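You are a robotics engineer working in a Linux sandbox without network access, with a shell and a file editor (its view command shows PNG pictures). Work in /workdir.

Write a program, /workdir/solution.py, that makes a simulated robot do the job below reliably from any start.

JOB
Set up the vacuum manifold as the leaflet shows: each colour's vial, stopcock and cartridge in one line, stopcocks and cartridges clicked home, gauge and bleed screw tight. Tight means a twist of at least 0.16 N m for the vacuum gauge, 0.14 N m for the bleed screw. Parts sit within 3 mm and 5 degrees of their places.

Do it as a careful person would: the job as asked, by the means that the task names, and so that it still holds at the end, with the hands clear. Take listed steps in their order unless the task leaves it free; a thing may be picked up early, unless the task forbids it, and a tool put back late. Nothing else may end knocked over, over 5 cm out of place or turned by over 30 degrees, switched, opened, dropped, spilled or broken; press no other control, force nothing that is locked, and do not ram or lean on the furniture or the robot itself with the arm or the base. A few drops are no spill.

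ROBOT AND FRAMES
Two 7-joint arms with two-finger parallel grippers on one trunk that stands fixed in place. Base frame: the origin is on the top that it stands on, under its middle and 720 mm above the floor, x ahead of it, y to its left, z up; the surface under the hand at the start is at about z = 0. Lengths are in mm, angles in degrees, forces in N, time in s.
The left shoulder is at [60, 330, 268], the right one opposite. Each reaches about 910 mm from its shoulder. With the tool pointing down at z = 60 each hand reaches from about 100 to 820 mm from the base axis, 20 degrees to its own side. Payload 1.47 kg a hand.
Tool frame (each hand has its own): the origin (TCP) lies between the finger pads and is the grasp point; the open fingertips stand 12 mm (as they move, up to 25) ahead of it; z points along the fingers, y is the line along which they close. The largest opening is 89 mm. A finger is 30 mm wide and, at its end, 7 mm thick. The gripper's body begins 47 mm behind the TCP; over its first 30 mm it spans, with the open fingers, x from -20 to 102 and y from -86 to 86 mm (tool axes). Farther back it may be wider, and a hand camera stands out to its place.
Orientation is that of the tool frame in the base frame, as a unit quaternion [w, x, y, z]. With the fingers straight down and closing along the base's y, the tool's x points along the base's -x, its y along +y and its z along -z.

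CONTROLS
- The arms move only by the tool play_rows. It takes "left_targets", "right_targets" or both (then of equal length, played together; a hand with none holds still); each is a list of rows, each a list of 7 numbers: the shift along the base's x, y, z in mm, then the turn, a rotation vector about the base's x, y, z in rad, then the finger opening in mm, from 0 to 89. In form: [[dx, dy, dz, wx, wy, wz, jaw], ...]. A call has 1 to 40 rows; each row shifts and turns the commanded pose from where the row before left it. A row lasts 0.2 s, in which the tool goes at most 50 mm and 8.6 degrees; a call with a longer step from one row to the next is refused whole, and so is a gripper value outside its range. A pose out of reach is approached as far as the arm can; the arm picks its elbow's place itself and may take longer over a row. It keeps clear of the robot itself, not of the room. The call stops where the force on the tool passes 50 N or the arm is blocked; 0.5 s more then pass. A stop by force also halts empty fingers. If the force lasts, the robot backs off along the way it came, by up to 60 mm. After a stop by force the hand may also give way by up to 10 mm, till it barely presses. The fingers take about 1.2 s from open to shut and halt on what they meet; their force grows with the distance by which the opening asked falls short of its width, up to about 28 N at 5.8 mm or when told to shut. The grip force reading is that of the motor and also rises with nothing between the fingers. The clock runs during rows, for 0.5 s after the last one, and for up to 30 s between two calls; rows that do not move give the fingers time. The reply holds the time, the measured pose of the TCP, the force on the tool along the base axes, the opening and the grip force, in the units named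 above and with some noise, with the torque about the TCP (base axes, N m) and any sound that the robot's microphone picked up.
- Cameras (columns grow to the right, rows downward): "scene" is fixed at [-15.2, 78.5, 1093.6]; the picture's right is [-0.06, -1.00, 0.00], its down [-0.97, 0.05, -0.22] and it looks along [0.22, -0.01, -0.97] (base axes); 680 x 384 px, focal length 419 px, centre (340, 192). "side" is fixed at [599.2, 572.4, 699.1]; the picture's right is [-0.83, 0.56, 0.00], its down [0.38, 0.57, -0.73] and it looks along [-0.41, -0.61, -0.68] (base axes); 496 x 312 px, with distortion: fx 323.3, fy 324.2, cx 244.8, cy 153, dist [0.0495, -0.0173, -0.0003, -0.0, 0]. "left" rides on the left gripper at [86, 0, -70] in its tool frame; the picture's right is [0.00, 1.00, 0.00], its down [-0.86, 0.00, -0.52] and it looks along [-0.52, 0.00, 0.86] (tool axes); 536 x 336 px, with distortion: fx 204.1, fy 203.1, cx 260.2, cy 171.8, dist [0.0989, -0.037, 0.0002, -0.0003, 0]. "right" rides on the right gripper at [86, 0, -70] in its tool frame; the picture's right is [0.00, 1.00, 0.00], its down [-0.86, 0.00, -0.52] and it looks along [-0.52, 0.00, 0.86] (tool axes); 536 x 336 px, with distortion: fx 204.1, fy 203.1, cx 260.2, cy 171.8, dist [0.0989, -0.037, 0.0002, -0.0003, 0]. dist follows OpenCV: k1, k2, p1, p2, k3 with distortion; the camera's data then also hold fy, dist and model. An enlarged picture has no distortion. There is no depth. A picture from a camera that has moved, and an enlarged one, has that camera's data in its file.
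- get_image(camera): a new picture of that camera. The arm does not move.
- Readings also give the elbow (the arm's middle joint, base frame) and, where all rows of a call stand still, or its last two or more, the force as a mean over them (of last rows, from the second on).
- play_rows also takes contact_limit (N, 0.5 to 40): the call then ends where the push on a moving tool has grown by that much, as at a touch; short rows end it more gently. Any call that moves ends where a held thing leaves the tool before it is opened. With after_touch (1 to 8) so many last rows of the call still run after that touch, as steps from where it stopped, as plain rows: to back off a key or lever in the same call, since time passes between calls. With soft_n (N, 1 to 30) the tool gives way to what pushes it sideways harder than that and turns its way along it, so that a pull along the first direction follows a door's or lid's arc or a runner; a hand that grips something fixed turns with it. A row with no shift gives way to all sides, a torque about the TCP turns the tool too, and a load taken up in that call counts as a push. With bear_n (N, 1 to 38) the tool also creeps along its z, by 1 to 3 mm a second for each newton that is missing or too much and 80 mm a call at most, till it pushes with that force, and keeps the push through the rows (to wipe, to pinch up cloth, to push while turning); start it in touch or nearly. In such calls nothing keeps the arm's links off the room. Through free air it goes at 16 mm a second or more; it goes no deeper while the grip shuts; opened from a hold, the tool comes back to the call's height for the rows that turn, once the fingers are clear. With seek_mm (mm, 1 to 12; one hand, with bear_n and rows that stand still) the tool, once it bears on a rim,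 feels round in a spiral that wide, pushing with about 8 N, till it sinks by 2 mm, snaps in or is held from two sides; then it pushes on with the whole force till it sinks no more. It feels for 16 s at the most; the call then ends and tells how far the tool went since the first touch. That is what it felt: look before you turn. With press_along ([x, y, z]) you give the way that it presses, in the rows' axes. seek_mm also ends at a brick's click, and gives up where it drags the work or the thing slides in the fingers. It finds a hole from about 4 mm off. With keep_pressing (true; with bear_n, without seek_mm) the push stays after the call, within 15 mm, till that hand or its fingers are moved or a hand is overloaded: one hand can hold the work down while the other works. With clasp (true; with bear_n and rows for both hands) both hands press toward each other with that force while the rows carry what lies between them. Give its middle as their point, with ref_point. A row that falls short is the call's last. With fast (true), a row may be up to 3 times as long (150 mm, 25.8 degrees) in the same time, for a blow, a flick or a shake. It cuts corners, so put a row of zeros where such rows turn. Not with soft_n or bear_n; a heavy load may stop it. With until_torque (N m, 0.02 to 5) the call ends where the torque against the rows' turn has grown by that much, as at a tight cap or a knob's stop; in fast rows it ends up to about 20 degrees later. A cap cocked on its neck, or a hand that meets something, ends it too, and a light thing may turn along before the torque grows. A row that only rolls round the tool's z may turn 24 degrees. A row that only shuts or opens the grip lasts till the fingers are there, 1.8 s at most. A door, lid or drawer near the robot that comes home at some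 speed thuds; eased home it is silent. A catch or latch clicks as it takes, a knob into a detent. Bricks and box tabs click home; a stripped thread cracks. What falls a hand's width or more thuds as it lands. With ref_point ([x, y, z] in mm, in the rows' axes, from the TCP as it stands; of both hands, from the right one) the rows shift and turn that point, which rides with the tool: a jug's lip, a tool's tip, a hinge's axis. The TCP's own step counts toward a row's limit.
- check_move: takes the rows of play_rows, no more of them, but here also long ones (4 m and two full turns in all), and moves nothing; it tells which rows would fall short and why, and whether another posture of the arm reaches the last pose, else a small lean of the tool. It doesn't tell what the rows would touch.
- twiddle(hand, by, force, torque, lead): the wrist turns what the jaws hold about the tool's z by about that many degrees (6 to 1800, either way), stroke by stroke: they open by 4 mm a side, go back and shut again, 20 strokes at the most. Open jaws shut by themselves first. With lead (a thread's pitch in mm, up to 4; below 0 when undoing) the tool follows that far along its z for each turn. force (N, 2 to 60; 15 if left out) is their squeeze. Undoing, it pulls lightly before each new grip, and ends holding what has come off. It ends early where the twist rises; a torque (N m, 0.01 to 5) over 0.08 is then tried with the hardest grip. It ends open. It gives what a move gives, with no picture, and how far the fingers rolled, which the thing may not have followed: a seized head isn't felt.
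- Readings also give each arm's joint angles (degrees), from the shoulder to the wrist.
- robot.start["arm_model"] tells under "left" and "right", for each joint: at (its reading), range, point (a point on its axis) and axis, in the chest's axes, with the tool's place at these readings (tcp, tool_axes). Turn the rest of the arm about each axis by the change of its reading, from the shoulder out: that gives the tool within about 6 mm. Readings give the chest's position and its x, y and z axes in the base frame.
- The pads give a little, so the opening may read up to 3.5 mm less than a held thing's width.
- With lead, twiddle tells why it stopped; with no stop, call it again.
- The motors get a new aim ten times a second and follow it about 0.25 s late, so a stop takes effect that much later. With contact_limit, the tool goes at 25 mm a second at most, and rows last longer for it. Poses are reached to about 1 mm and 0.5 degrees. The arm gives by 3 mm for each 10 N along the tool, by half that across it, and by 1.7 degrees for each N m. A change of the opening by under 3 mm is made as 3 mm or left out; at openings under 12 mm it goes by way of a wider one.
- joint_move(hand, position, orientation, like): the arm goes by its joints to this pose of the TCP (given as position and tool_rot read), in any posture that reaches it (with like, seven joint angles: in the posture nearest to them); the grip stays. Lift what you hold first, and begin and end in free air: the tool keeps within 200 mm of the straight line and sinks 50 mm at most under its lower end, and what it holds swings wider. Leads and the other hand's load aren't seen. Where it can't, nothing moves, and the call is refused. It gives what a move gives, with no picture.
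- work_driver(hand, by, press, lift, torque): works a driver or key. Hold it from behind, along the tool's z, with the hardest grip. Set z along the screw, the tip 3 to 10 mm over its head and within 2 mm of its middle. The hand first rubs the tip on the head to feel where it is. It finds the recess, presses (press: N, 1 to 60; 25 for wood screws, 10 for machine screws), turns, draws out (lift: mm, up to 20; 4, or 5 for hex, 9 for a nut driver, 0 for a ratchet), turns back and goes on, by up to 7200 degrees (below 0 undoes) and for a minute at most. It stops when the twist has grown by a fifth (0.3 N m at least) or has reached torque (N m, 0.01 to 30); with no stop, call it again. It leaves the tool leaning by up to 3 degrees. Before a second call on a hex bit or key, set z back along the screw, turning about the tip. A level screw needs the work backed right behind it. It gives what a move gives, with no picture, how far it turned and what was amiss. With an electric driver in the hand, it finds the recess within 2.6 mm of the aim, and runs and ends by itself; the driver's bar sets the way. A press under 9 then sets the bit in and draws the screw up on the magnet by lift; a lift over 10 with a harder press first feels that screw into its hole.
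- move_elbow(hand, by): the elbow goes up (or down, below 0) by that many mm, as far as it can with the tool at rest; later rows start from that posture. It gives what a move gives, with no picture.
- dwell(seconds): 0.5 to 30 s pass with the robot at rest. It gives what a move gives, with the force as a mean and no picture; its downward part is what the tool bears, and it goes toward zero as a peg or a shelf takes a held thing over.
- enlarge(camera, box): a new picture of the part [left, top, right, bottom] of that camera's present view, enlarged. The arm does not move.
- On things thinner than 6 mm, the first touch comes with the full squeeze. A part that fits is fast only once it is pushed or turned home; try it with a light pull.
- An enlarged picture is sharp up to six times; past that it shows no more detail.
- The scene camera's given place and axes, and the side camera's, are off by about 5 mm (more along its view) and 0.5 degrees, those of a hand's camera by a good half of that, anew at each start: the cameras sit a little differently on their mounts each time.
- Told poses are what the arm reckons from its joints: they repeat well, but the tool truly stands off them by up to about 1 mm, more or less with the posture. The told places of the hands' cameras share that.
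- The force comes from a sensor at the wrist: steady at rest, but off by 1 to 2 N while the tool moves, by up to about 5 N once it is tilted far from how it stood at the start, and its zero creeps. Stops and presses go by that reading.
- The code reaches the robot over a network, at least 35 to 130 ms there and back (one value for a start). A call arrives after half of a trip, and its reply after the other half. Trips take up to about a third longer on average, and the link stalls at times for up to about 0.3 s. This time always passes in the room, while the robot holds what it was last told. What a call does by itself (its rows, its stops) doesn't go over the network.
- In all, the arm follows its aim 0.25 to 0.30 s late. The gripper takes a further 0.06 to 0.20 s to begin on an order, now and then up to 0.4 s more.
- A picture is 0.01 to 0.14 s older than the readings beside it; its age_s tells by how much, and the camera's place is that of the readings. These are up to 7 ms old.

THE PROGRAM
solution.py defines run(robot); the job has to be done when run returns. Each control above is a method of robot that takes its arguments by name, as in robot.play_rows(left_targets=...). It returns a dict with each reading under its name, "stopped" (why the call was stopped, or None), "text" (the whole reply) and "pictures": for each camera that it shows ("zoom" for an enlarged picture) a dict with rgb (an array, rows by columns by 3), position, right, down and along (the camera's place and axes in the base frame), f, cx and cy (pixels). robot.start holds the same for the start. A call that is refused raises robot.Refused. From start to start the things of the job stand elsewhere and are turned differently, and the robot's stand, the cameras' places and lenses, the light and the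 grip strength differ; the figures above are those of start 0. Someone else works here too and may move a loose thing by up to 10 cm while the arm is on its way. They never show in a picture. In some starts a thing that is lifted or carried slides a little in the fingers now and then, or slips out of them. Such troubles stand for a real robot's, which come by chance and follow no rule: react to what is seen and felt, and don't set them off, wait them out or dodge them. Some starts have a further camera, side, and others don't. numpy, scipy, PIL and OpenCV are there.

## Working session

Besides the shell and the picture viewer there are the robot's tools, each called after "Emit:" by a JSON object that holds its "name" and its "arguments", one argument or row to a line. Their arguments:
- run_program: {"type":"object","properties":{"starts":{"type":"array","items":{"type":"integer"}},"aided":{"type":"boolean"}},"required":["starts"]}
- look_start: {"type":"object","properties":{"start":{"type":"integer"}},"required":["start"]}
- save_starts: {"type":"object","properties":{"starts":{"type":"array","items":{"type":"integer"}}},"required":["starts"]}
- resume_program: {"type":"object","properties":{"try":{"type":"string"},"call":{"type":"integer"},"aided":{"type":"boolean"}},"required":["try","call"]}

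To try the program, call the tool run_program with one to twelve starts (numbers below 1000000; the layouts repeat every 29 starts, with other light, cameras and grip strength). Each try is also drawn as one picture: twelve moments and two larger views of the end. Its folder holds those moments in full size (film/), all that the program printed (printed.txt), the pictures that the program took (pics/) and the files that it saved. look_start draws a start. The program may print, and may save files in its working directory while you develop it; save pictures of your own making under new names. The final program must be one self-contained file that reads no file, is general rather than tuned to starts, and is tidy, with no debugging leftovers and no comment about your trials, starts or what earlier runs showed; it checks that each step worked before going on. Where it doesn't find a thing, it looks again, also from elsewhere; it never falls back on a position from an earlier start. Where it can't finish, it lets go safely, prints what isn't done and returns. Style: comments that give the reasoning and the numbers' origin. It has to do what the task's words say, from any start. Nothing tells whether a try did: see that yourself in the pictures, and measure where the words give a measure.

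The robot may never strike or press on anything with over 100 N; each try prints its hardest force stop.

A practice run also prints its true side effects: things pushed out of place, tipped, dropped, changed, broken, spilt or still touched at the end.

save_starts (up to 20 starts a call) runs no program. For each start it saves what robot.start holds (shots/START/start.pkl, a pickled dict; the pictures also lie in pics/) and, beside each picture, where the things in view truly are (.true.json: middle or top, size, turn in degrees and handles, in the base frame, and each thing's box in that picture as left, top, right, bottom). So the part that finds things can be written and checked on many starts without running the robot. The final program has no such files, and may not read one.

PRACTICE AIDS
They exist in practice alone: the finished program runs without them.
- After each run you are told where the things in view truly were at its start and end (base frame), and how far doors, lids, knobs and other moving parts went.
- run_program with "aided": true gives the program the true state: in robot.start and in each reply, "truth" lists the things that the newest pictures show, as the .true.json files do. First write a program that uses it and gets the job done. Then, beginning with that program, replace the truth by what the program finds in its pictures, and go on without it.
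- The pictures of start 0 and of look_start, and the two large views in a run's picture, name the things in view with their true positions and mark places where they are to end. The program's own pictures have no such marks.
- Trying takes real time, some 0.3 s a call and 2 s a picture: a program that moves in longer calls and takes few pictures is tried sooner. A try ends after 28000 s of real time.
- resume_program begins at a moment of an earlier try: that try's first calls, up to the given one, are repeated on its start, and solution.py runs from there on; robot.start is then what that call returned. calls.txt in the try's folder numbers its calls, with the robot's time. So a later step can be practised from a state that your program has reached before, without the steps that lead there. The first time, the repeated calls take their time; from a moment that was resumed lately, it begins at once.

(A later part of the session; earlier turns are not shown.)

```bash
cd /workdir && cat dev/src/07_job.py
```

```text
# ---------------------------------------------------------------------------------------------
# The job
# ---------------------------------------------------------------------------------------------

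LIGHT_PUSH = 5      # well over the force sensor's error
FIRM_PUSH = 22      # the push fits click home at 10 to 15 N
PITCH = 0.9         # about that of both threads, which take three to six turns


def caught(part, width, gap):
    """Whether the fingers have stopped on the part. The pads give by up to 3.5 mm, and they may
    miss a stopcock's lever and close on its 13 mm body."""
    return (13 if part.kind == "stopcock" else width) - 4 < gap < width + 2


def centred(part, grip, gap):
    """The grip with the part's stem where the shut pads leave it: midway, but for a lever."""
    offset = -np.sign(grip[1, 0]) * max(gap - 13, 0) / 2 * (part.kind == "stopcock")
    return shifted(grip, (offset - place(grip, part.stem + part.length * Z)[1]) * Y)


class Job:
    def __init__(self, robot):
        room, readings = Room(), dict(robot.start)
        self.arms = left, right = [Arm(robot, name, room, readings) for name in ("left", "right")]
        left.other, right.other = right, left
        self.room, self.scout = room, Scout(room, self.arms)
        self.planner = Planner(self.scout)
        self.attempt = None     # the part, arm and tool pose now being tried
        self.slack = set()      # the screws that have been set in but aren't yet tight
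        self.misses = 0         # how often the present grip has let its part down

    def holder(self, part):
        return next((arm for arm in self.arms if arm.load is part), None)

    def undone(self, parts):
        return [p for p in parts if p not in self.scout.home or p in self.slack]

    # -- single stages

    def pick(self, part, aside=False):
        scout = self.scout
        before = part.pose
        side = 0 if before is None else before[1, 3]
        scout.examine(part, min(self.arms, key=lambda arm: -arm.side * side))
        offset = (part.pose - scout.seat(part, 0))[:3, 3]
        if part in self.slack and norm(offset[:2]) < 4 and abs(offset[2]) < part.mouth:
            return scout.home.add(part)     # it is in its port after all, and would take the lid along
        self.planner.known.clear()
        plan = self.planner.picking(part, aside)
        if plan is None:
            return self.make_room(part, aside)
        note('PICK', part.name, plan.arm.name, plan.use, 'cost', plan.cost, 'tool', plan.way[0], 'w', plan.width, plan.opening, 'grip', plan.grip, error(part, part.pose))  # DEV
        arm, pose = plan.arm, part.pose
        self.attempt = part, arm, plan.way[0]
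        arm.set_fingers(plan.opening)
        arm.approach(plan)
        # A last look, with this arm's own error in it, also shows if the part was moved meanwhile.
        round_ = abs(pose[2, 2]) > 0.95 and len(part.spins) > 1
        seen = scout.track(part, [arm.camera.look(part.middle, 2 * part.shape.radius + 60)],
                           (5, 5, 0.05, 0.05, 0.05, 0.05 if round_ else 8), 0.4)
        tool = part.pose @ inverse(plan.grip)
        # Where something spoils the view from here, it must do that the part has twice been found there.
        stayed = before is not None and norm(before[:3, 3] - pose[:3, 3]) < 2 and self.planner.distrust(*self.attempt)
        if norm(tool[:3, 3] - plan.way[0][:3, 3]) > 3.5 or not (seen or stayed):
            raise Setback(f"the {part.name} isn't where it was")
        arm.glide(tool @ frame(-55 * Z))
        short = arm.feel(tool)
        if short > 3:
            raise Setback(f"the fingers met something on their way to the {part.name}")
        arm.set_fingers(0)
        # A part that was met askew may turn square to the pads.
        if not (caught(part, plan.width, arm.gap) or (plan.use == "lay aside" and arm.gap > 9)):
            arm.set_fingers(plan.opening)
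            raise Setback(f"the fingers didn't get the {part.name} right")
        arm.load, arm.grip, part.pose = part, inverse(arm.pose) @ part.pose, None
        arm.grip[1, 3] = plan.grip[1, 3]
        if plan.use != "lay aside":
            arm.grip = centred(part, arm.grip, arm.gap)
        self.misses = 2 * (plan.use == "lay aside")
        arm.withdraw()

    def make_room(self, part, aside):
        """No grip fits: lay the nearest loose neighbour aside."""
        near = [p for p in self.scout.loose() if p is not part and p.pose is not None
                and p.distance(part.middle) < part.shape.radius + 50]
        if aside or not near:
            raise Setback(f"the fingers have no room at the {part.name}")
        self.pick(min(near, key=lambda p: p.distance(part.middle)), aside=True)

    def lay_aside(self, arm):
        part, plan = arm.load, self.planner.staging(arm)
        if plan is None:
            raise Setback(f"there is no room to lay the {part.name} down")
        note('ASIDE', part.name, arm.name, plan.way[0])  # DEV
        self.attempt = part, arm, plan.way[0]
        arm.approach(plan)
        unloaded = arm.read("ft_force")
        # A part that touches down aslant swivels flat between the pads as the hand goes on down.
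        arm.feel(shifted(plan.way[0], -3 * Z), 8)
        if plan.spare > 5:
            arm.feel(shifted(plan.way[0], -plan.spare * Z), max(8 - (arm.read("ft_force") - unloaded)[2], 1))
        arm.ease(unloaded)
        self.let_go(arm, arm.pose @ arm.grip)

    def let_go(self, arm, pose, margin=ROOMY):
        arm.load.pose, arm.load = pose, None
        arm.set_fingers(arm.gap + 2 * margin)
        arm.withdraw()

    def pass_over(self, giver, plan):
        scout, part, taker, held = self.scout, giver.load, giver.other, plan.held
        note('PASS', part.name, giver.name, plan.tool, 'cost', plan.cost, 'grip', held.grip)  # DEV
        self.attempt = part, giver, plan.tool
        taker.set_fingers(held.width + 2 * ROOMY)
        giver.travel(plan.postures[0])
        taker.travel(plan.postures[1])
        start, views = taker.pose, [scout.look_at_load(giver, giver)]
        try:
            for ahead in (25, 0):
                views.insert(0, scout.look_at_load(taker, giver))
                if scout.fit_grip(giver, views) is None:
                    raise Setback(f"the {part.name} isn't seen in the hand")
                goal = giver.pose @ giver.grip @ inverse(held.grip)
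                # If the part sits deeper in the giver's fingers than was meant, take less of it.
                for back in range(part.head - 4):
                    points = place(goal @ frame(-back * Z), taker.outline())
                    if hand_shape(giver.gap)[0].distance(place(inverse(giver.pose), points)).min() > 1.8:
                        break
                if held.depth - back < 5 or not taker.reaches(goal @ frame(-(back + ahead) * Z)):
                    raise Setback(f"the other hand can't get at the {part.name}")
                taker.glide(goal @ frame(-(back + 25) * Z))
            if taker.feel(goal @ frame(-back * Z)) > 2.5:
                raise Setback(f"the hands met before the {part.name} was reached")
            grip = inverse(taker.pose) @ giver.pose @ giver.grip
            taker.set_fingers(0)
            if not caught(part, held.width, taker.gap):
                raise Setback(f"the other hand didn't get the {part.name} right")
        except Setback:
            taker.set_fingers(held.width + 2 * ROOMY)
            taker.glide(start)
            raise
        # The pads set the part square to them.
        grip = frame(grip[:3, 3], axes_along(grip[:3, 2] * (1, 0, 1), grip[:3, 0]))
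        taker.load, taker.grip, giver.load, self.misses = part, centred(part, grip, taker.gap), None, 0
        giver.set_fingers(giver.gap + 2 * ROOMY)
        giver.glide(giver.pose @ frame(-80 * Z))
        giver.park()

    def set_in(self, arm, plan):
        scout, part = self.scout, arm.load
        note('SET', part.name, arm.name, plan.way[0], 'cost', plan.cost)  # DEV
        self.attempt = part, arm, plan.way[0]
        arm.approach(plan)
        if part is scout.lid:       # held over the tank, it would hide the rings
            arm.glide(shifted(arm.pose, 10 * Z - 70 * scout.tank.pose[:3, 1]))
        scout.follow(arm, place(scout.seat(part, 0), part.mouth * Z if part is not scout.lid else -45 * Z))
        scout.check_grip(arm)
        seat = scout.seat(part, plan.spin)
        tool = seat @ inverse(arm.grip)
        if angle(tool[:3, 2], plan.way[0][:3, 2]) > 5 or norm(tool[:3, 3] - plan.way[0][:3, 3]) > 12:
            note('SLID', part.name)  # DEV
            return      # it has slid in the fingers; the next stage plans for the grip as it is now

        def tip():
            return (arm.pose @ arm.grip)[:3, 3] - seat[:3, 3]

        arm.glide(shifted(tool, plan.way[1][:3, 3] - plan.way[0][:3, 3]))
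        arm.call("dwell", seconds=0.5)
        unloaded = arm.read("ft_force")
        if arm.feel(shifted(tool, (part.mouth + 4) * Z)) > 3:
            raise Setback(f"something is in the way of the {part.name}")
        arm.nudge(-tip() * (1, 1, 0))
        # A cartridge's tip is a close fit. The bleed screw's thread stops it 5 mm short of its seat.
        heard = arm.press(12 if part.kind == "cartridge" else LIGHT_PUSH, unloaded)
        entered = 6.2 if part.kind == "bleed" else min(part.mouth - 3, 4.5)
        note('  light', part.kind, tip())  # DEV
        if tip()[2] > entered and "snap" not in heard:      # it may be on the hole's rim
            heard += arm.press(9, unloaded, seek_mm=4)
            note('  seek', part.kind, tip())  # DEV
        done = tip()[2] < entered
        if part.kind == "stopcock" and "snap" not in heard:
            arm.ease(unloaded)
            self.aim_lever(arm, seat)
        if part.kind in ("stopcock", "cartridge"):
            for _ in range(2):
                if "snap" not in heard and tip()[2] < part.mouth:
                    heard += arm.press(FIRM_PUSH, unloaded)
                    note('  firm', part.kind, tip())  # DEV
            done = "snap" in heard
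        arm.ease(unloaded)
        if not (done or (part.kind not in ("vial", "lid") and self.holds_fast(arm, seat[:3, 3]))):
            raise Setback(f"the {part.name} didn't go in")
        if part.kind == "vial":
            self.stand_up(arm)
        if part.kind in TORQUES:
            self.slack.add(part)
        scout.home.add(part)
        self.let_go(arm, seat, plan.margin)
        if part.kind in ("vial", "lid"):
            self.confirm(arm, part)
        else: arm.camera.look(part.middle, 150); note('HOME', part.name, error(part, seat))  # DEV

    def holds_fast(self, arm, port):
        """Whether a part that seems not to be in is in after all; it would carry the lid off.

        The wrist hardly feels so light a load, so rise by 10 mm and see if the lid comes along.
        """
        start, before = arm.pose, self.scout.sight_manifold(arm.camera.look(port, 170))
        arm.glide(shifted(start, 10 * Z), step=3)
        after = self.scout.sight_manifold(arm.camera.look(port, 170))
        note('  HOLDS', before, after)  # DEV
        if before is None or (after is not None and norm(place(after @ inverse(before), port) - port) < 3):
            return False
        arm.glide(start, step=2)
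        return True

    def aim_lever(self, arm, seat):
        """A stopcock clicks home at any turn, and it may have turned while it found its port."""
        for _ in range(3):
            pose = self.scout.fit_lever(arm.load, arm.pose @ arm.grip, [self.scout.look_at_load(arm, arm)])
            arm.grip, lever = inverse(arm.pose) @ pose, seat[:3, :3].T @ pose[:3, 0]
            off = np.degrees(np.arctan2(lever[1], lever[0]))
            note('  lever', off)  # DEV
            if abs(off) < 1.5:
                return
            arm.glide(*turned_copies(arm.pose, Z, [-off], arm.grip[:3, 3]))

    def stand_up(self, arm):
        """Only its ring holds a vial, so it stays at whatever slant it is let go."""
        for _ in range(2):
            score, pose = self.scout.fit_in_ring(arm.load, [self.scout.look_at_load(arm, arm)])
            if score < IN_RING or angle(pose[:3, 2], Z) < 2.5:
                return
            arm.grip = inverse(arm.pose) @ pose
            upright = frame(self.scout.seat(arm.load, 0)[:3, 3] + Z / 2, axes_along(Z, pose[:3, 0]))
            note('STAND UP', arm.load.name)  # DEV
            arm.glide(upright @ inverse(arm.grip))

    def tighten(self, part):
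        """Turn a screw in by a good three turns at most, from a fresh grip that is deep and central."""
        scout, held = self.scout, top_hold(part, 90, part.head)
        plans = [(self.planner.seating(arm, part, held.grip, held.width), arm) for arm in self.arms]
        plans = [(plan.cost + norm(arm.pose[:3, 3] - part.middle) / 500, plan, arm) for plan, arm in plans if plan]
        if not plans:
            raise Setback(f"neither hand can get at the {part.name}")
        _, plan, arm = min(plans, key=lambda p: p[0])
        note('TIGHTEN', part.name, arm.name, plan.way[0], 'cost', plan.cost)  # DEV
        self.attempt = part, arm, plan.way[0]
        arm.set_fingers(held.width + 2 * ROOMY)
        arm.approach(plan)
        scout.follow(arm, part.middle)
        tool = scout.seat(part, plan.spin) @ inverse(held.grip)
        arm.glide(shifted(tool, plan.way[1][:3, 3] - plan.way[0][:3, 3]))
        if arm.feel(tool) > 3:
            raise Setback(f"the fingers met something on their way to the {part.name}")
        arm.set_fingers(0)
        if not caught(part, held.width, arm.gap):
            arm.set_fingers(held.width + 2 * ROOMY)
            scout.home.remove(part)
            raise Setback(f"the {part.name} isn't in its port")
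        reply = arm.call("twiddle", hand=arm.name, by=1200, force=15, torque=TORQUES[part.kind], lead=PITCH)
        arm.opening = arm.gap
        if "rose to the torque" in reply["text"]:
            self.slack.remove(part)
        arm.withdraw()

    def confirm(self, arm, part):
        """See that a vial or the lid sits right; the other parts click, or come tight."""
        scout, seat = self.scout, part.pose
        view = arm.camera.look(part.middle, 2 * part.shape.radius + 60)
        if part.kind == "vial":
            score, part.pose = scout.fit_in_ring(part, [view])
            right = score > IN_RING and angle(part.pose[:3, 2], Z) < 3.5
        else:
            right = scout.track(part, [view], (3, 3, 0.05, 0.05, 0.05, 1), 0.35) and norm((part.pose - seat)[:3, 3]) < 3
        note('CONFIRM', part.name, right)  # DEV
        if not right:
            scout.home.remove(part)
            raise Setback(f"the {part.name} doesn't sit right")
        part.pose = seat

    # -- the whole

    def advance(self, part):
        """Bring the part one stage nearer to its place."""
        planner = self.planner
        planner.known.clear()
        arm = next((arm for arm in self.arms if arm.load), None)
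        if arm is None:
            return self.tighten(part) if part in self.scout.home else self.pick(part)
        if arm.load is part and self.misses < 2:
            seating = planner.seating(arm, part, arm.grip, arm.gap)
            if seating:
                return self.set_in(arm, seating)
            meeting = angle(arm.grip[:3, 2], -Z) > 55 and planner.meeting(arm, part, arm.grip, arm.gap)
            if meeting:
                return self.pass_over(arm, meeting)
        self.lay_aside(arm)

    def recover(self, setback):
        """After a setback: see whether the load is still there, and get into free air."""
        print(setback)
        note('SETBACK', setback)  # DEV
        if self.attempt and setback.blame:
            self.planner.failures.append(self.attempt)
        self.misses += setback.blame
        for arm in self.arms:
            if arm.load:
                arm.set_fingers(0)
                if arm.gap < 5:     # it has slipped out: start to look for it under the hand
                    note('DROPPED', arm.load.name, arm.pose)  # DEV
                    arm.load.pose, arm.load = levelled(arm.pose @ arm.grip, 0), None
                    arm.call("dwell", seconds=2)
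            try:
                arm.withdraw()
            except Setback as further:
                print(further)

    def do_step(self, parts):
        """Set these parts in, those with most room first; says whether all are home."""
        scout, stages = self.scout, dict.fromkeys(parts, 0)

        def crowding(part):
            return 0 if part.pose is None else -self.room.distance(part.middle[None], (part, *scout.holders), 150)[0]

        while True:
            # A part takes three stages, or five if it is laid aside first. The rest is for setbacks.
            waiting = [p for p in self.undone(parts) if stages[p] < 24]
            if not waiting:
                return not self.undone(parts)
            part = min(waiting, key=lambda p: (not self.holder(p), stages[p] // 6, p not in self.slack, crowding(p)))
            stages[part] += 1
            self.attempt = None
            try:
                self.advance(part)
            except Setback as setback:
                stages[part] += 1
                self.recover(setback)

    def clear_away(self):
        for arm in self.arms:
            try:
                if arm.load:
                    self.planner.known.clear()
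                    self.lay_aside(arm)
                arm.withdraw()
                arm.park()
            except Setback as setback:
                print(setback)

    def look_around(self):
        for _ in range(3):
            try:
                return self.scout.survey()
            except Setback as setback:
                self.recover(setback)
        return False

    def work(self):
        scout = self.scout
        if self.look_around():
            for kinds in (("vial",), ("lid",), ("gauge", "bleed"), ("stopcock",), ("cartridge",)):
                if not self.do_step([p for p in scout.parts + [scout.lid] if p.kind in kinds]):
                    break
        self.clear_away()
        missing = [p.name for p in self.undone(scout.parts + [scout.lid])]
        print("Not done: " + ", ".join(missing) if missing else "The manifold is set up.")


def run(robot):
    Job(robot).work()
```

```bash
cd /workdir && cat dev/src/09_dev.py; cat dev/lg.sh; cat dev/ed.py; cat dev/snap.py | head -80
```

```text
# DEV<
import pickle, time, traceback
LOGFILE = None
def note(*a):
    global LOGFILE
    if LOGFILE is None: LOGFILE = open('log.txt', 'w')
    def f(x):
        if isinstance(x, np.ndarray):
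            if x.shape == (4, 4): return '[%s z%s x%s]' % (np.round(x[:3, 3], 1).tolist(), np.round(x[:3, 2], 3).tolist(), np.round(x[:3, 0], 2).tolist())
            return np.round(x, 2).tolist()
        return round(float(x), 2) if isinstance(x, (float, np.floating)) else x
    print(*[f(x) for x in a], file=LOGFILE, flush=True)
def trace(arm, control, arguments, reply):
    extra = [l for l in reply['text'].split('\n') if not l.startswith(('left_', 'right_', 'chest', 'time', 'truth', 'left joints', 'right joints'))]
    if control == 'check_move':
        if 'short' in reply['text']: note('   .', arm.name, control, extra)
        return
    opts = {k: v for k, v in arguments.items() if not k.endswith('targets') and k not in ('hand', 'position', 'orientation', 'like', 'press_along')}
    if 'like' in arguments: opts['dq'] = round(float(np.abs(arm.read('joint angles') - arguments['like']).max()), 1)
    note('   .', '%.1f' % reply.get('time', 0), '#%d' % NCALL[0], arm.name[0], control[:5], opts or '', arm.read('position'), 'F', arm.read('ft_force'), 'gap', arm.gap, [e[:260] for e in extra] or '')
TRUTH = {}
NPIC = [0]
NCALL = [0]
def keep_truth(reply):
    reply['pictures']['zoom']['index'] = NPIC[0]
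    NPIC[0] += 1
    TRUTH.clear(); TRUTH.update({t['name'].replace('collection ', ''): t for t in reply.get('truth') or []})
def error(thing, pose):
    t = TRUTH.get('manifold tank' if thing.name == 'tank' else thing.name)
    if t is None or pose is None: return 'pic #%d' % NCALL[0]
    return 'pic #%d err %s tilt %.0f/%s yaw %s' % (NCALL[0], np.round(place(pose, thing.shape.middle) - t['centre'], 1).tolist(), angle(pose[:3, 2], Z), t['tilt'], t['yaw'])
JOB = []
SNAPS = [0, None, 0]
def dev_pack(x):
    job = JOB[0]
    if isinstance(x, View): return ('@view', x.camera.arm.name, x.indices, x.world)
    if isinstance(x, Arm): return ('@arm', x.name)
    if isinstance(x, Thing) and x in job.room.things: return ('@thing', job.room.things.index(x))
    if isinstance(x, Thing): return None
    if isinstance(x, (list, tuple, set)): return [dev_pack(y) for y in x]
    if isinstance(x, SimpleNamespace): return ('@ns', {k: dev_pack(v) for k, v in vars(x).items()})
    return None if callable(x) else x
def dev_arms():
    job = JOB[0]
    return dict(readings={k: v for k, v in job.arms[0].readings.items() if k.startswith(('left_', 'right_', 'time'))},
                arms=[(dev_pack(a.load), None if a.grip is None else a.grip.copy(), a.opening, a.camera.correction, a.camera.gains) for a in job.arms])
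def dev_world():
    job = JOB[0]
    return dict(dev_arms(), poses=[t.pose for t in job.room.things], leads=[list(getattr(t, 'leads', [])) for t in job.room.things],
                home=dev_pack(job.scout.home), failures=dev_pack(job.planner.failures), truth=dict(TRUTH), call=NCALL[0])
def dev_wrap(cls, name, quiet=False):
    f = getattr(cls, name)
    def g(self, *a, **k):
        if not JOB or (SNAPS[2] and quiet): return f(self, *a, **k)
        if SNAPS[1] is None: SNAPS[1] = open('snaps.pkl', 'wb')
        n = SNAPS[0]; SNAPS[0] += 1
        pickle.dump(dict(cls=cls.__name__, name=name, self=dev_pack(self) if isinstance(self, Arm) else None, args=dev_pack(a), kw={q: dev_pack(v) for q, v in k.items()}, world=dev_world()), SNAPS[1]); SNAPS[1].flush()
        t = time.process_time(); SNAPS[2] += quiet
        if not quiet: note('@%d' % n, name)
        try: return f(self, *a, **k)
        finally:
            SNAPS[2] -= quiet
            if quiet or time.process_time() - t > 3: note('@%d' % n, name, 'took %.1f' % (time.process_time() - t))
    setattr(cls, name, g)
class DevStop(Exception): pass
class DevRobot:
    def __init__(s, r): s.r = r; s.start = r.start; s.Refused = r.Refused
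    def __getattr__(s, k):
        def f(**a):
            NCALL[0] += 1
            if NCALL[0] > DEV_CALLS: raise DevStop()
            return getattr(s.r, k)(**a)
        return f
def dev_install():
    for name in ('locate', 'track', 'fit_grip', 'find_line', 'find_leads', 'calibrate', 'sight_manifold', 'fit_lever'): dev_wrap(Scout, name)
    for name in ('picking', 'seating', 'meeting', 'staging'): dev_wrap(Planner, name, True)
    init, recover, travel = View.__init__, Job.recover, Arm.travel
    def new_init(self, pictures, camera):
        init(self, pictures, camera); self.indices = [p['index'] for p in pictures]; self.world = dev_arms()
    View.__init__ = new_init
    count = [0]
    def new_recover(self, s):
        count[0] += 1
        if count[0] > DEV_SETBACKS: raise DevStop()
        recover(self, s)
    Job.recover = new_recover
    def new_travel(self, goal):
        try: travel(self, goal)
        except NoWay as e:
            n = SNAPS[0]; SNAPS[0] += 1
            if SNAPS[1] is None: SNAPS[1] = open('snaps.pkl', 'wb')
            pickle.dump(dict(cls='Arm', name='travel', self=dev_pack(self), args=[goal], kw={}, world=dev_world()), SNAPS[1]); SNAPS[1].flush()
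            note('@%d' % n, 'NOWAY', e); raise
    Arm.travel = new_travel
DEV_SETBACKS = 12
DEV_CALLS = 1300
def run(robot):
    dev_install()
    JOB.append(Job(DevRobot(robot)))
    try: JOB[0].work()
    except DevStop: print('dev stop')
    except Exception:
        note(traceback.format_exc()); print(traceback.format_exc()[-700:])
    note('CPU', time.process_time())
# DEV>
#!/bin/bash
# lg.sh run pattern before after [nth]
f=/workdir/runs/$1/log.txt; n=$(grep -n -- "$2" $f | sed -n "${5:-1}p" | cut -d: -f1)
sed -n "$((n-$3)),$((n+$4))p" $f | sed 's/; the commanded pose is now the measured one//' | cut -c1-${W:-230}
def sub(f,a,b,n=1):
    import glob
    p=glob.glob('/workdir/dev/src/'+f+'*')[0]; s=open(p).read()
    assert s.count(a)>=1,(f,a)
    assert n==0 or s.count(a)==n,(f,a,s.count(a))
    open(p,'w').write(s.replace(a,b))
"""R=Snaps('016_start0'); job,call,args=R.load(k) restores the world at snapshot @k with the CURRENT source."""
import sys,pickle,glob,json,numpy as np,cv2
sys.path.insert(0,'/workdir/dev')
from vt import S,draw,label,mont,geo
from types import SimpleNamespace
def fmt(x):
    if isinstance(x,np.ndarray):
        if x.shape==(4,4): return '[%s z%s x%s]'%(np.round(x[:3,3],1).tolist(),np.round(x[:3,2],3).tolist(),np.round(x[:3,0],2).tolist())
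        return np.round(x,2).tolist()
    return round(float(x),2) if isinstance(x,(float,np.floating)) else x
def loud(): S.note=lambda *a: print(*[fmt(x) for x in a])
def quiet(): S.note=lambda *a: None
loud()
class Snaps:
    def __init__(s,d):
        s.dir=glob.glob(f'/workdir/runs/{d}')[0]; s.start=int(s.dir.split('start')[-1]); s.snaps=[]
        with open(s.dir+'/snaps.pkl','rb') as f:
            while True:
                try: s.snaps.append(pickle.load(f))
                except Exception: break
        s.files=sorted(glob.glob(s.dir+'/pics/*_zoom.png'),key=lambda f:int(f.split('/')[-1].split('_')[0]))
        class R:
            start=pickle.load(open(f'/workdir/shots/{s.start%29}/start.pkl','rb'))
            class Refused(Exception): pass
        s.job=S.Job(R)
    def arms(s,w):
        s.job.arms[0].readings.update(w['readings'])
        for a,(load,grip,opening,corr,gains) in zip(s.job.arms,w['arms']):
            a.load,a.grip,a.opening=s.unpack(load),None if grip is None else grip.copy(),opening
            a.camera.correction=corr
            if gains is not None: a.camera.gains=gains
    def unpack(s,x):
        if isinstance(x,tuple) and x and isinstance(x[0],str):
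            if x[0]=='@arm': return s.job.arms[x[1]=='right']
            if x[0]=='@thing': return s.job.room.things[x[1]]
            if x[0]=='@ns': return SimpleNamespace(**{k:s.unpack(v) for k,v in x[1].items()})
            if x[0]=='@view':
                s.arms(x[3]); v=S.View([geo.load(s.files[i]) for i in x[2]],s.job.arms[x[1]=='right'].camera); v.files=[s.files[i] for i in x[2]]; return v
        if isinstance(x,list): return [s.unpack(y) for y in x]
        return x
    def load(s,k):
        sn=s.snaps[k]; w=sn['world']; job=s.job
        args=s.unpack(sn['args']); kw={q:s.unpack(v) for q,v in sn['kw'].items()}
        s.arms(w)
        for t,p,l in zip(job.room.things,w['poses'],w['leads']):
            t.pose=p
            if hasattr(t,'leads'): t.leads=list(l)
        job.scout.home.clear(); job.scout.home.update(s.unpack(w['home']))
        job.planner.failures[:]=[tuple(f) for f in s.unpack(w['failures'])]; job.planner.known.clear()
        S.TRUTH.clear(); S.TRUTH.update(w['truth']); S.NCALL[0]=w['call']
        owner={'Scout':job.scout,'Planner':job.planner,'Arm':s.unpack(sn['self']),'Job':job}[sn['cls']]
        s.truth=w['truth']; s.name=sn['name']; s.args=args; s.kw=kw
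        return getattr(owner,sn['name']),args,kw
    def redo(s,k):
        f,a,kw=s.load(k); return f(*a,**kw)
    def find(s,name): return [k for k,x in enumerate(s.snaps) if x['name']==name]
    def show(s,k,size=300):
        """pictures of a snapshot's fit, after redoing it"""
        f,a,kw=s.load(k); r=f(*a,**kw); sc=s.job.scout
        if s.name=='fit_grip': thing=a[0].load; pose=a[0].pose@a[0].grip
        else: thing=a[0]; pose=r if isinstance(r,np.ndarray) else thing.pose
        if pose is None: return [label(cv2.resize(np.clip(v.rgb,0,255).astype(np.uint8)[...,::-1],(size,size)),f'{k} none') for v in a[1]]
        return [label(draw(v,thing.shape,pose,size,screens=sc.screens(),span=max(2.6*thing.shape.radius,60) if thing.shape.radius<100 else 250),f'{s.start}@{k} {s.name} {thing.name}') for v in a[1][:4]]
def sheet(ims,cols=5,out='/workdir/view/a.png'):
    while len(ims)%cols: ims.append(np.zeros_like(ims[0]))
    cv2.imwrite(out,np.vstack([np.hstack(ims[i:i+cols]) for i in range(0,len(ims),cols)]))
if __name__=='__main__':
    ims=[]
    for spec in sys.argv[1:]:
        d,ks=spec.split(':'); R=Snaps(d)
        for k in ks.split(','): ims+=R.show(int(k))
    sheet(ims,min(len(ims),4))
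```

```bash
cd /workdir && grep -n "REFUSED\|PICK\|SETBACK\|joint\|NOWAY\|ASIDE\|SET " runs/026_start140/log.txt | cut -c1-250 | head -90; cat runs/026_start140/printed.txt | head -30
```

```text
1:   . 4.2 #1 l joint {'dq': 0.3} [430.0, 240.0, 435.2] F [0.0, 0.1, 0.2] gap 88.9 ['head pan, tilt: [10.6, 61.9]']
2:   . 9.0 #8 r joint {'dq': 1.9} [430.0, -240.5, 434.9] F [0.2, 0.0, 0.2] gap 88.9 ['head pan, tilt: [10.6, 61.9]']
3:   . 13.9 #15 l joint {'dq': 1.3} [269.8, 239.3, 434.9] F [0.1, 0.0, 0.2] gap 88.9 ['head pan, tilt: [10.6, 61.9]']
4:   . 18.7 #22 r joint {'dq': 1.4} [270.0, -239.7, 435.1] F [0.3, -0.1, 0.3] gap 88.9 ['head pan, tilt: [10.6, 61.9]']
12:   . 29.0 #29 l joint {'dq': 2.9} [320.0, 71.1, 165.8] F [-0.1, 0.1, 0.2] gap 88.9 ['head pan, tilt: [10.6, 61.9]']
13:   . 33.6 #31 l joint {'dq': 1.7} [319.6, 141.8, 165.8] F [0.3, 0.0, -0.2] gap 88.9 ['head pan, tilt: [10.6, 61.9]']
14:   . 35.5 #33 l joint {'dq': 3.8} [436.6, 99.5, 178.3] F [0.3, -0.1, 0.0] gap 88.9 ['head pan, tilt: [10.6, 61.9]']
15:   . 37.2 #35 l joint {'dq': 1.6} [347.9, -38.4, 143.7] F [-1.3, -0.9, -0.3] gap 88.9 ['head pan, tilt: [10.6, 61.9]']
16:   . 39.7 #37 l joint {'dq': 6.1} [515.7, 391.4, 275.5] F [-0.2, -0.1, 0.3] gap 88.9 ['head pan, tilt: [10.6, 61.9]']
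17:   . 41.6 #38 l joint {'dq': 0.6} [228.9, 709.9, 400.3] F [0.1, 0.2, -0.3] gap 88.9 ['head pan, tilt: [10.6, 61.9]']
18:   . 44.9 #39 r joint {'dq': 1.4} [320.0, 143.1, 165.9] F [0.1, 0.0, 0.2] gap 88.9 ['head pan, tilt: [10.6, 61.9]']
19:   . 49.6 #41 r joint {'dq': 3.7} [320.3, 71.3, 165.8] F [0.1, 0.0, 0.3] gap 88.9 ['head pan, tilt: [10.6, 61.9]']
20:   . 52.0 #43 r joint {'dq': 4.9} [205.1, 113.6, 178.1] F [0.3, 0.1, 0.4] gap 88.9 ['head pan, tilt: [10.6, 61.9]']
21:   . 54.7 #45 r joint {'dq': 1.5} [215.4, 54.9, 178.4] F [0.0, -0.2, 0.1] gap 88.9 ['head pan, tilt: [10.6, 61.9]']
46:   . 87.1 #47 l joint {'dq': 0.3} [307.7, 405.3, 206.1] F [0.7, 0.0, 0.0] gap 88.9 ['head pan, tilt: [10.6, 61.9]']
47:   . 89.3 #49 l joint {'dq': 0.8} [180.2, 529.4, 206.4] F [0.4, -0.1, -0.2] gap 88.9 ['head pan, tilt: [10.6, 61.9]']
68:PICK yellow vial left set in cost 2.69 tool [[182.4, 402.6, 88.1] z[0.0, 0.0, -1.0] x[-0.93, 0.37, -0.0]] w 16.6 30.6 grip [[-0.0, -0.0, 83.1] z[0.0, 0.0, -1.0] x[-0.87, 0.5, -0.0]] pic #50 err [0.4, 0.6, -0.0] tilt 0/0 yaw -107.0
70:   . 123.9 #52 l joint {'dq': 1.6} [376.2, 607.8, 393.0] F [-2.6, -1.2, -1.8] gap 30.8 ['head pan, tilt: [10.6, 61.9]']
71:   . 126.4 #53 l joint {'dq': 0.7} [182.1, 402.7, 225.3] F [0.4, 0.2, -0.1] gap 30.8 ['head pan, tilt: [10.6, 61.9]']
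80:SET yellow vial left [[324.6, 131.2, 90.6] z[-0.005, 0.003, -1.0] x[-1.0, 0.0, 0.0]] cost 0.0
81:   . 140.4 #61 r joint {'dq': 1.0} [493.7, -319.4, 288.8] F [0.0, -0.3, 0.1] gap 88.9 ['head pan, tilt: [10.6, 61.9]']
82:   . 143.2 #62 r joint {'dq': 0.9} [230.7, -709.6, 398.6] F [0.1, 0.1, -0.1] gap 88.9 ['head pan, tilt: [10.6, 61.9]']
83:REFUSED left [-24.0, -45.0, 25.0, 144.0, -162.0, -79.0, 13.0] [-29.0, -35.0, 11.0, 145.0, -82.0, -10.0, 79.0] [525.03, 306.72, 411.78] [0.92, -0.18, -0.34] other [-52.0, -11.0, -12.0, 100.0, -2.0, 91.0, 116.0]
84:REFUSED left [-24.0, -45.0, 25.0, 144.0, -162.0, -79.0, 13.0] [-37.0, -44.0, 7.0, 147.0, -92.0, -12.0, 77.0] [477.59, 239.89, 445.0] [0.91, -0.33, -0.25] other [-52.0, -11.0, -12.0, 100.0, -2.0, 91.0, 116.0]
85:REFUSED left [-24.0, -45.0, 25.0, 144.0, -162.0, -79.0, 13.0] [-26.0, -32.0, 15.0, 140.0, -80.0, -8.0, 85.0] [547.9, 354.28, 434.03] [0.94, -0.11, -0.31] other [-52.0, -11.0, -12.0, 100.0, -2.0, 91.0, 116.0]
86:REFUSED left [-24.0, -45.0, 25.0, 144.0, -162.0, -79.0, 13.0] [-27.0, -38.0, 13.0, 137.0, -81.0, 0.0, 82.0] [534.27, 299.19, 505.96] [0.93, -0.32, -0.17] other [-52.0, -11.0, -12.0, 100.0, -2.0, 91.0, 116.0]
87:REFUSED left [-24.0, -45.0, 25.0, 144.0, -162.0, -79.0, 13.0] [-19.0, -36.0, 25.0, 139.0, -78.0, -1.0, 79.0] [528.41, 477.63, 454.64] [0.97, -0.01, -0.25] other [-52.0, -11.0, -12.0, 100.0, -2.0, 91.0, 116.0]
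88:@12 NOWAY the left arm has no clear way
89:SETBACK the left arm has no clear way
92:SET yellow vial left [[323.9, 131.2, 90.6] z[0.005, -0.003, -1.0] x[1.0, -0.0, 0.0]] cost 0.0
93:REFUSED left [-24.0, -45.0, 25.0, 144.0, -162.0, -79.0, 13.0] [-29.0, -35.0, 11.0, 146.0, -82.0, -11.0, -11.0] [523.34, 308.11, 411.34] [0.92, -0.18, -0.34] other [-52.0, -11.0, -12.0, 100.0, -2.0, 91.0, 116.0]
94:   . 150.0 #70 l joint {'dq': 1.1} [476.3, 241.3, 444.4] F [-0.4, 0.0, -2.4] gap 16.1 ['head pan, tilt: [10.6, 61.9]']
95:REFUSED left [-35.0, -44.0, 6.0, 148.0, -93.0, -12.0, -12.0] [-50.0, -44.0, -11.0, 152.0, -21.0, 54.0, -39.0] [191.39, 13.43, 274.47] [0.03, -0.37, -0.93] other [-52.0, -11.0, -12.0, 100.0, -2.0, 91.0, 116.0]
96:REFUSED left [-35.0, -44.0, 6.0, 148.0, -93.0, -12.0, -12.0] [-28.0, -19.0, 5.0, 137.0, 2.0, 62.0, -24.0] [402.21, 188.09, 225.07] [0.0, -0.0, -1.0] other [-52.0, -11.0, -12.0, 100.0, -2.0, 91.0, 116.0]
97:REFUSED left [-35.0, -44.0, 6.0, 148.0, -93.0, -12.0, -12.0] [-33.0, -38.0, 4.0, 139.0, -46.0, 34.0, -21.0] [422.11, 65.2, 441.38] [0.42, -0.74, -0.53] other [-52.0, -11.0, -12.0, 100.0, -2.0, 91.0, 116.0]
98:REFUSED left [-35.0, -44.0, 6.0, 148.0, -93.0, -12.0, -12.0] [-24.0, -21.0, 5.0, 134.0, -4.0, 74.0, -6.0] [372.04, 205.7, 244.99] [-0.14, -0.05, -0.99] other [-52.0, -11.0, -12.0, 100.0, -2.0, 91.0, 116.0]
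99:@14 NOWAY the left arm has no clear way
100:SETBACK the left arm has no clear way
103:SET yellow vial left [[324.2, 130.8, 90.6] z[0.003, 0.005, -1.0] x[0.0, 1.0, 0.0]] cost 1.4
104:REFUSED left [-36.0, -44.0, 6.0, 147.0, -93.0, -12.0, -12.0] [-34.0, -25.0, -3.0, 147.0, -1.0, 58.0, -126.0] [324.25, 130.84, 194.6] [0.0, 0.0, -1.0] other [-52.0, -11.0, -12.0, 100.0, -2.0, 91.0, 116.0]
105:REFUSED left [-36.0, -44.0, 6.0, 147.0, -93.0, -12.0, -12.0] [-27.0, -19.0, 4.0, 136.0, 2.0, 62.0, -114.0] [402.56, 187.69, 225.07] [0.0, 0.0, -1.0] other [-52.0, -11.0, -12.0, 100.0, -2.0, 91.0, 116.0]
106:REFUSED left [-36.0, -44.0, 6.0, 147.0, -93.0, -12.0, -12.0] [-49.0, -44.0, -12.0, 151.0, -21.0, 54.0, -129.0] [191.42, 12.72, 273.63] [0.04, -0.36, -0.93] other [-52.0, -11.0, -12.0, 100.0, -2.0, 91.0, 116.0]
107:REFUSED left [-36.0, -44.0, 6.0, 147.0, -93.0, -12.0, -12.0] [-23.0, -21.0, 4.0, 134.0, -4.0, 74.0, -96.0] [372.33, 204.93, 245.22] [-0.14, -0.04, -0.99] other [-52.0, -11.0, -12.0, 100.0, -2.0, 91.0, 116.0]
108:REFUSED left [-36.0, -44.0, 6.0, 147.0, -93.0, -12.0, -12.0] [-33.0, -37.0, 4.0, 139.0, -46.0, 34.0, -66.0] [422.27, 63.76, 442.2] [0.42, -0.74, -0.53] other [-52.0, -11.0, -12.0, 100.0, -2.0, 91.0, 116.0]
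109:@16 NOWAY the left arm has no clear way
110:SETBACK the left arm has no clear way
113:SET yellow vial left [[324.3, 131.6, 90.6] z[-0.003, -0.005, -1.0] x[-0.0, -1.0, 0.0]] cost 1.4
114:REFUSED left [-36.0, -44.0, 6.0, 147.0, -93.0, -12.0, -12.0] [-36.0, -25.0, -1.0, 147.0, -1.0, 58.0, 54.0] [324.3, 131.58, 194.6] [-0.0, -0.0, -1.0] other [-52.0, -11.0, -12.0, 100.0, -2.0, 91.0, 116.0]
115:REFUSED left [-36.0, -44.0, 6.0, 147.0, -93.0, -12.0, -12.0] [-50.0, -44.0, -10.0, 151.0, -21.0, 54.0, 51.0] [190.82, 13.16, 275.8] [0.02, -0.37, -0.93] other [-52.0, -11.0, -12.0, 100.0, -2.0, 91.0, 116.0]
116:REFUSED left [-36.0, -44.0, 6.0, 147.0, -93.0, -12.0, -12.0] [-29.0, -19.0, 6.0, 136.0, 2.0, 62.0, 66.0] [402.61, 188.43, 225.07] [-0.0, -0.0, -1.0] other [-52.0, -11.0, -12.0, 100.0, -2.0, 91.0, 116.0]
117:REFUSED left [-36.0, -44.0, 6.0, 147.0, -93.0, -12.0, -12.0] [-34.0, -37.0, 4.0, 139.0, -46.0, 34.0, 24.0] [422.34, 64.16, 442.42] [0.42, -0.74, -0.53] other [-52.0, -11.0, -12.0, 100.0, -2.0, 91.0, 116.0]
118:REFUSED left [-36.0, -44.0, 6.0, 147.0, -93.0, -12.0, -12.0] [-15.0, -28.0, 26.0, 134.0, 6.0, 76.0, 56.0] [379.64, 404.48, 265.51] [-0.06, -0.12, -0.99] other [-52.0, -11.0, -12.0, 100.0, -2.0, 91.0, 116.0]
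119:@18 NOWAY the left arm has no clear way
120:SETBACK the left arm has no clear way
123:ASIDE yellow vial left [[160.1, -29.8, 82.6] z[0.0, 0.0, -1.0] x[-1.0, 0.0, 0.0]]
124:REFUSED left [-36.0, -44.0, 6.0, 147.0, -93.0, -12.0, -12.0] [-54.0, -28.0, 2.0, 146.0, -47.0, 17.0, 47.0] [351.41, -46.25, 338.08] [0.28, -0.73, -0.62] other [-52.0, -11.0, -12.0, 100.0, -2.0, 91.0, 116.0]
125:REFUSED left [-36.0, -44.0, 6.0, 147.0, -93.0, -12.0, -12.0] [-51.0, -25.0, -0.0, 140.0, -47.0, 21.0, 48.0] [361.99, -63.8, 367.28] [0.27, -0.75, -0.61] other [-52.0, -11.0, -12.0, 100.0, -2.0, 91.0, 116.0]
126:REFUSED left [-36.0, -44.0, 6.0, 147.0, -93.0, -12.0, -12.0] [-67.0, -19.0, 8.0, 146.0, 3.0, 53.0, 118.0] [238.4, 27.1, 173.1] [0.0, -0.0, -1.0] other [-52.0, -11.0, -12.0, 100.0, -2.0, 91.0, 116.0]
127:REFUSED left [-36.0, -44.0, 6.0, 147.0, -93.0, -12.0, -12.0] [-53.0, -36.0, 4.0, 142.0, -46.0, 29.0, 49.0] [324.79, -41.58, 410.36] [0.19, -0.81, -0.55] other [-52.0, -11.0, -12.0, 100.0, -2.0, 91.0, 116.0]
128:REFUSED left [-36.0, -44.0, 6.0, 147.0, -93.0, -12.0, -12.0] [-56.0, -40.0, -1.0, 139.0, -49.0, 35.0, 43.0] [247.01, -69.82, 451.21] [0.05, -0.85, -0.52] other [-52.0, -11.0, -12.0, 100.0, -2.0, 91.0, 116.0]
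129:@20 NOWAY the left arm has no clear way
130:SETBACK the left arm has no clear way
133:ASIDE yellow vial left [[159.9, -29.8, 82.6] z[0.0, 0.0, -1.0] x[-0.71, -0.71, 0.0]]
134:REFUSED left [-36.0, -44.0, 6.0, 147.0, -93.0, -12.0, -12.0] [-56.0, -28.0, 4.0, 146.0, -46.0, 17.0, 24.0] [350.84, -46.74, 337.61] [0.26, -0.74, -0.62] other [-52.0, -11.0, -12.0, 100.0, -2.0, 91.0, 116.0]
135:REFUSED left [-36.0, -44.0, 6.0, 147.0, -93.0, -12.0, -12.0] [-70.0, -19.0, 10.0, 146.0, 4.0, 53.0, 72.0] [238.2, 27.09, 173.1] [-0.0, 0.0, -1.0] other [-52.0, -11.0, -12.0, 100.0, -2.0, 91.0, 116.0]
136:REFUSED left [-36.0, -44.0, 6.0, 147.0, -93.0, -12.0, -12.0] [-55.0, -36.0, 5.0, 142.0, -46.0, 29.0, 26.0] [323.79, -42.01, 410.24] [0.18, -0.81, -0.55] other [-52.0, -11.0, -12.0, 100.0, -2.0, 91.0, 116.0]
137:REFUSED left [-36.0, -44.0, 6.0, 147.0, -93.0, -12.0, -12.0] [-59.0, -39.0, 1.0, 139.0, -48.0, 35.0, 19.0] [242.82, -71.42, 449.89] [0.02, -0.85, -0.52] other [-52.0, -11.0, -12.0, 100.0, -2.0, 91.0, 116.0]
138:REFUSED left [-36.0, -44.0, 6.0, 147.0, -93.0, -12.0, -12.0] [-51.0, -26.0, 8.0, 139.0, -48.0, 25.0, 39.0] [398.73, -24.34, 364.37] [0.27, -0.75, -0.61] other [-52.0, -11.0, -12.0, 100.0, -2.0, 91.0, 116.0]
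139:@22 NOWAY the left arm has no clear way
140:SETBACK the left arm has no clear way
143:ASIDE yellow vial left [[159.8, -29.9, 82.6] z[0.0, 0.0, -1.0] x[-0.0, -1.0, 0.0]]
144:REFUSED left [-36.0, -44.0, 6.0, 147.0, -93.0, -12.0, -12.0] [-54.0, -28.0, 2.0, 146.0, -47.0, 17.0, 2.0] [351.62, -46.12, 338.11] [0.28, -0.73, -0.62] other [-52.0, -11.0, -12.0, 100.0, -2.0, 91.0, 116.0]
145:REFUSED left [-36.0, -44.0, 6.0, 147.0, -93.0, -12.0, -12.0] [-50.0, -25.0, -1.0, 140.0, -47.0, 21.0, 3.0] [362.22, -63.65, 367.29] [0.27, -0.75, -0.61] other [-52.0, -11.0, -12.0, 100.0, -2.0, 91.0, 116.0]
146:REFUSED left [-36.0, -44.0, 6.0, 147.0, -93.0, -12.0, -12.0] [-67.0, -19.0, 7.0, 146.0, 3.0, 53.0, 28.0] [238.06, 26.94, 173.1] [-0.0, 0.0, -1.0] other [-52.0, -11.0, -12.0, 100.0, -2.0, 91.0, 116.0]
147:REFUSED left [-36.0, -44.0, 6.0, 147.0, -93.0, -12.0, -12.0] [-53.0, -36.0, 4.0, 142.0, -46.0, 29.0, 4.0] [325.0, -41.46, 410.37] [0.19, -0.81, -0.55] other [-52.0, -11.0, -12.0, 100.0, -2.0, 91.0, 116.0]
148:REFUSED left [-36.0, -44.0, 6.0, 147.0, -93.0, -12.0, -12.0] [-49.0, -26.0, 6.0, 139.0, -48.0, 25.0, 17.0] [398.84, -24.35, 365.22] [0.28, -0.74, -0.61] other [-52.0, -11.0, -12.0, 100.0, -2.0, 91.0, 116.0]
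150:   . 176.4 #107 l joint {'dq': 2.8} [264.9, -0.6, 184.0] F [0.7, 0.3, 0.4] gap 16.1 ['head pan, tilt: [10.6, 61.9]']
151:   . 177.9 #108 l joint {'dq': 3.1} [159.6, -30.6, 142.8] F [0.6, 0.5, 0.0] gap 16.1 ['head pan, tilt: [10.6, 61.9]']
157:   . 190.9 #115 l joint {'dq': 0.6} [289.9, 497.2, 206.8] F [0.7, 0.2, 0.0] gap 29.9 ['head pan, tilt: [10.6, 61.9]']
158:   . 193.2 #117 l joint {'dq': 1.3} [335.1, 325.0, 206.5] F [0.6, 0.9, 0.2] gap 29.9 ['head pan, tilt: [10.6, 61.9]']
172:PICK blue vial right set in cost 1.03 tool [[228.4, 387.4, 87.8] z[-0.144, 0.15, -0.978] x[0.68, -0.7, -0.21]] w 16.6 30.6 grip [[14.1, 0.0, 81.6] z[-0.208, -0.0, -0.978] x[0.69, -0.71, -0.15]] pic #118 err [0.2, 0.7, 0.0] tilt 0/0 yaw -107.0
174:   . 212.7 #120 l joint {'dq': 1.8} [231.0, 709.2, 400.2] F [0.7, 0.3, 0.0] gap 29.9 ['head pan, tilt: [10.6, 61.9]']
175:   . 214.6 #121 r joint {'dq': 2.9} [413.5, -395.2, 485.6] F [0.0, 0.2, -0.9] gap 30.8 ['head pan, tilt: [10.6, 61.9]']
176:   . 216.6 #122 r joint {'dq': 0.2} [559.2, -27.3, 371.6] F [0.3, -0.1, -0.7] gap 30.8 ['head pan, tilt: [10.6, 61.9]']
177:   . 218.6 #123 r joint {'dq': 0.8} [237.1, 377.7, 150.9] F [0.0, -0.2, -0.3] gap 30.8 ['head pan, tilt: [10.6, 61.9]']
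186:SET blue vial right [[321.1, 47.2, 89.1] z[0.208, -0.0, -0.978] x[-0.98, 0.0, -0.21]] cost 0.0
187:   . 229.6 #131 r joint {'dq': 1.3} [252.9, 345.3, 179.2] F [0.2, -0.3, -0.3] gap 16.1 ['head pan, tilt: [10.6, 61.9]']
188:   . 234.9 #132 r joint {'dq': 2.5} [321.0, 47.2, 192.9] F [0.1, 0.0, -0.2] gap 16.1 ['head pan, tilt: [10.6, 61.9]']
the left arm has no clear way
the left arm has no clear way
the left arm has no clear way
the left arm has no clear way
the left arm has no clear way
the left arm has no clear way
170)], least=0.35, screens=screens) else None
                         ~~~~~~~~~~^^^^^^^^^^^^^^^^^^^^^^^^^^^^^^^^^^^^^^^^^^^^^^^^^^^^^^^^^^^^^^^^^^^
  File "solution.py", line 2294, in g
    pickle.dump(dict(cls=cls.__name__, name=name, self=dev_pack(self) if isinstance(self, Arm) else None, args=dev_pack(a), kw={q: dev_pack(v) for q, v in k.items()}, world=dev_world()), SNAPS[1]); SNAPS[1].flush()
    ~~~~~~~~~~~^^^^^^^^^^^^^^^^^^^^^^^^^^^^^^^^^^^^^^^^^^^^^^^^^^^^^^^^^^^^^^^^^^^^^^^^^^^^^^^^^^^^^^^^^^^^^^^^^^^^^^^^^^^^^^^^^^^^^^^^^^^^^^^^^^^^^^^^^^^^^^^^^^^^^^^^^^^^^^^^^^^^^^^^^^^^^^^^^^^^^
_pickle.PicklingError: Can't pickle <class '<run_path>.Thing'>: import of module '<run_path>' failed
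```

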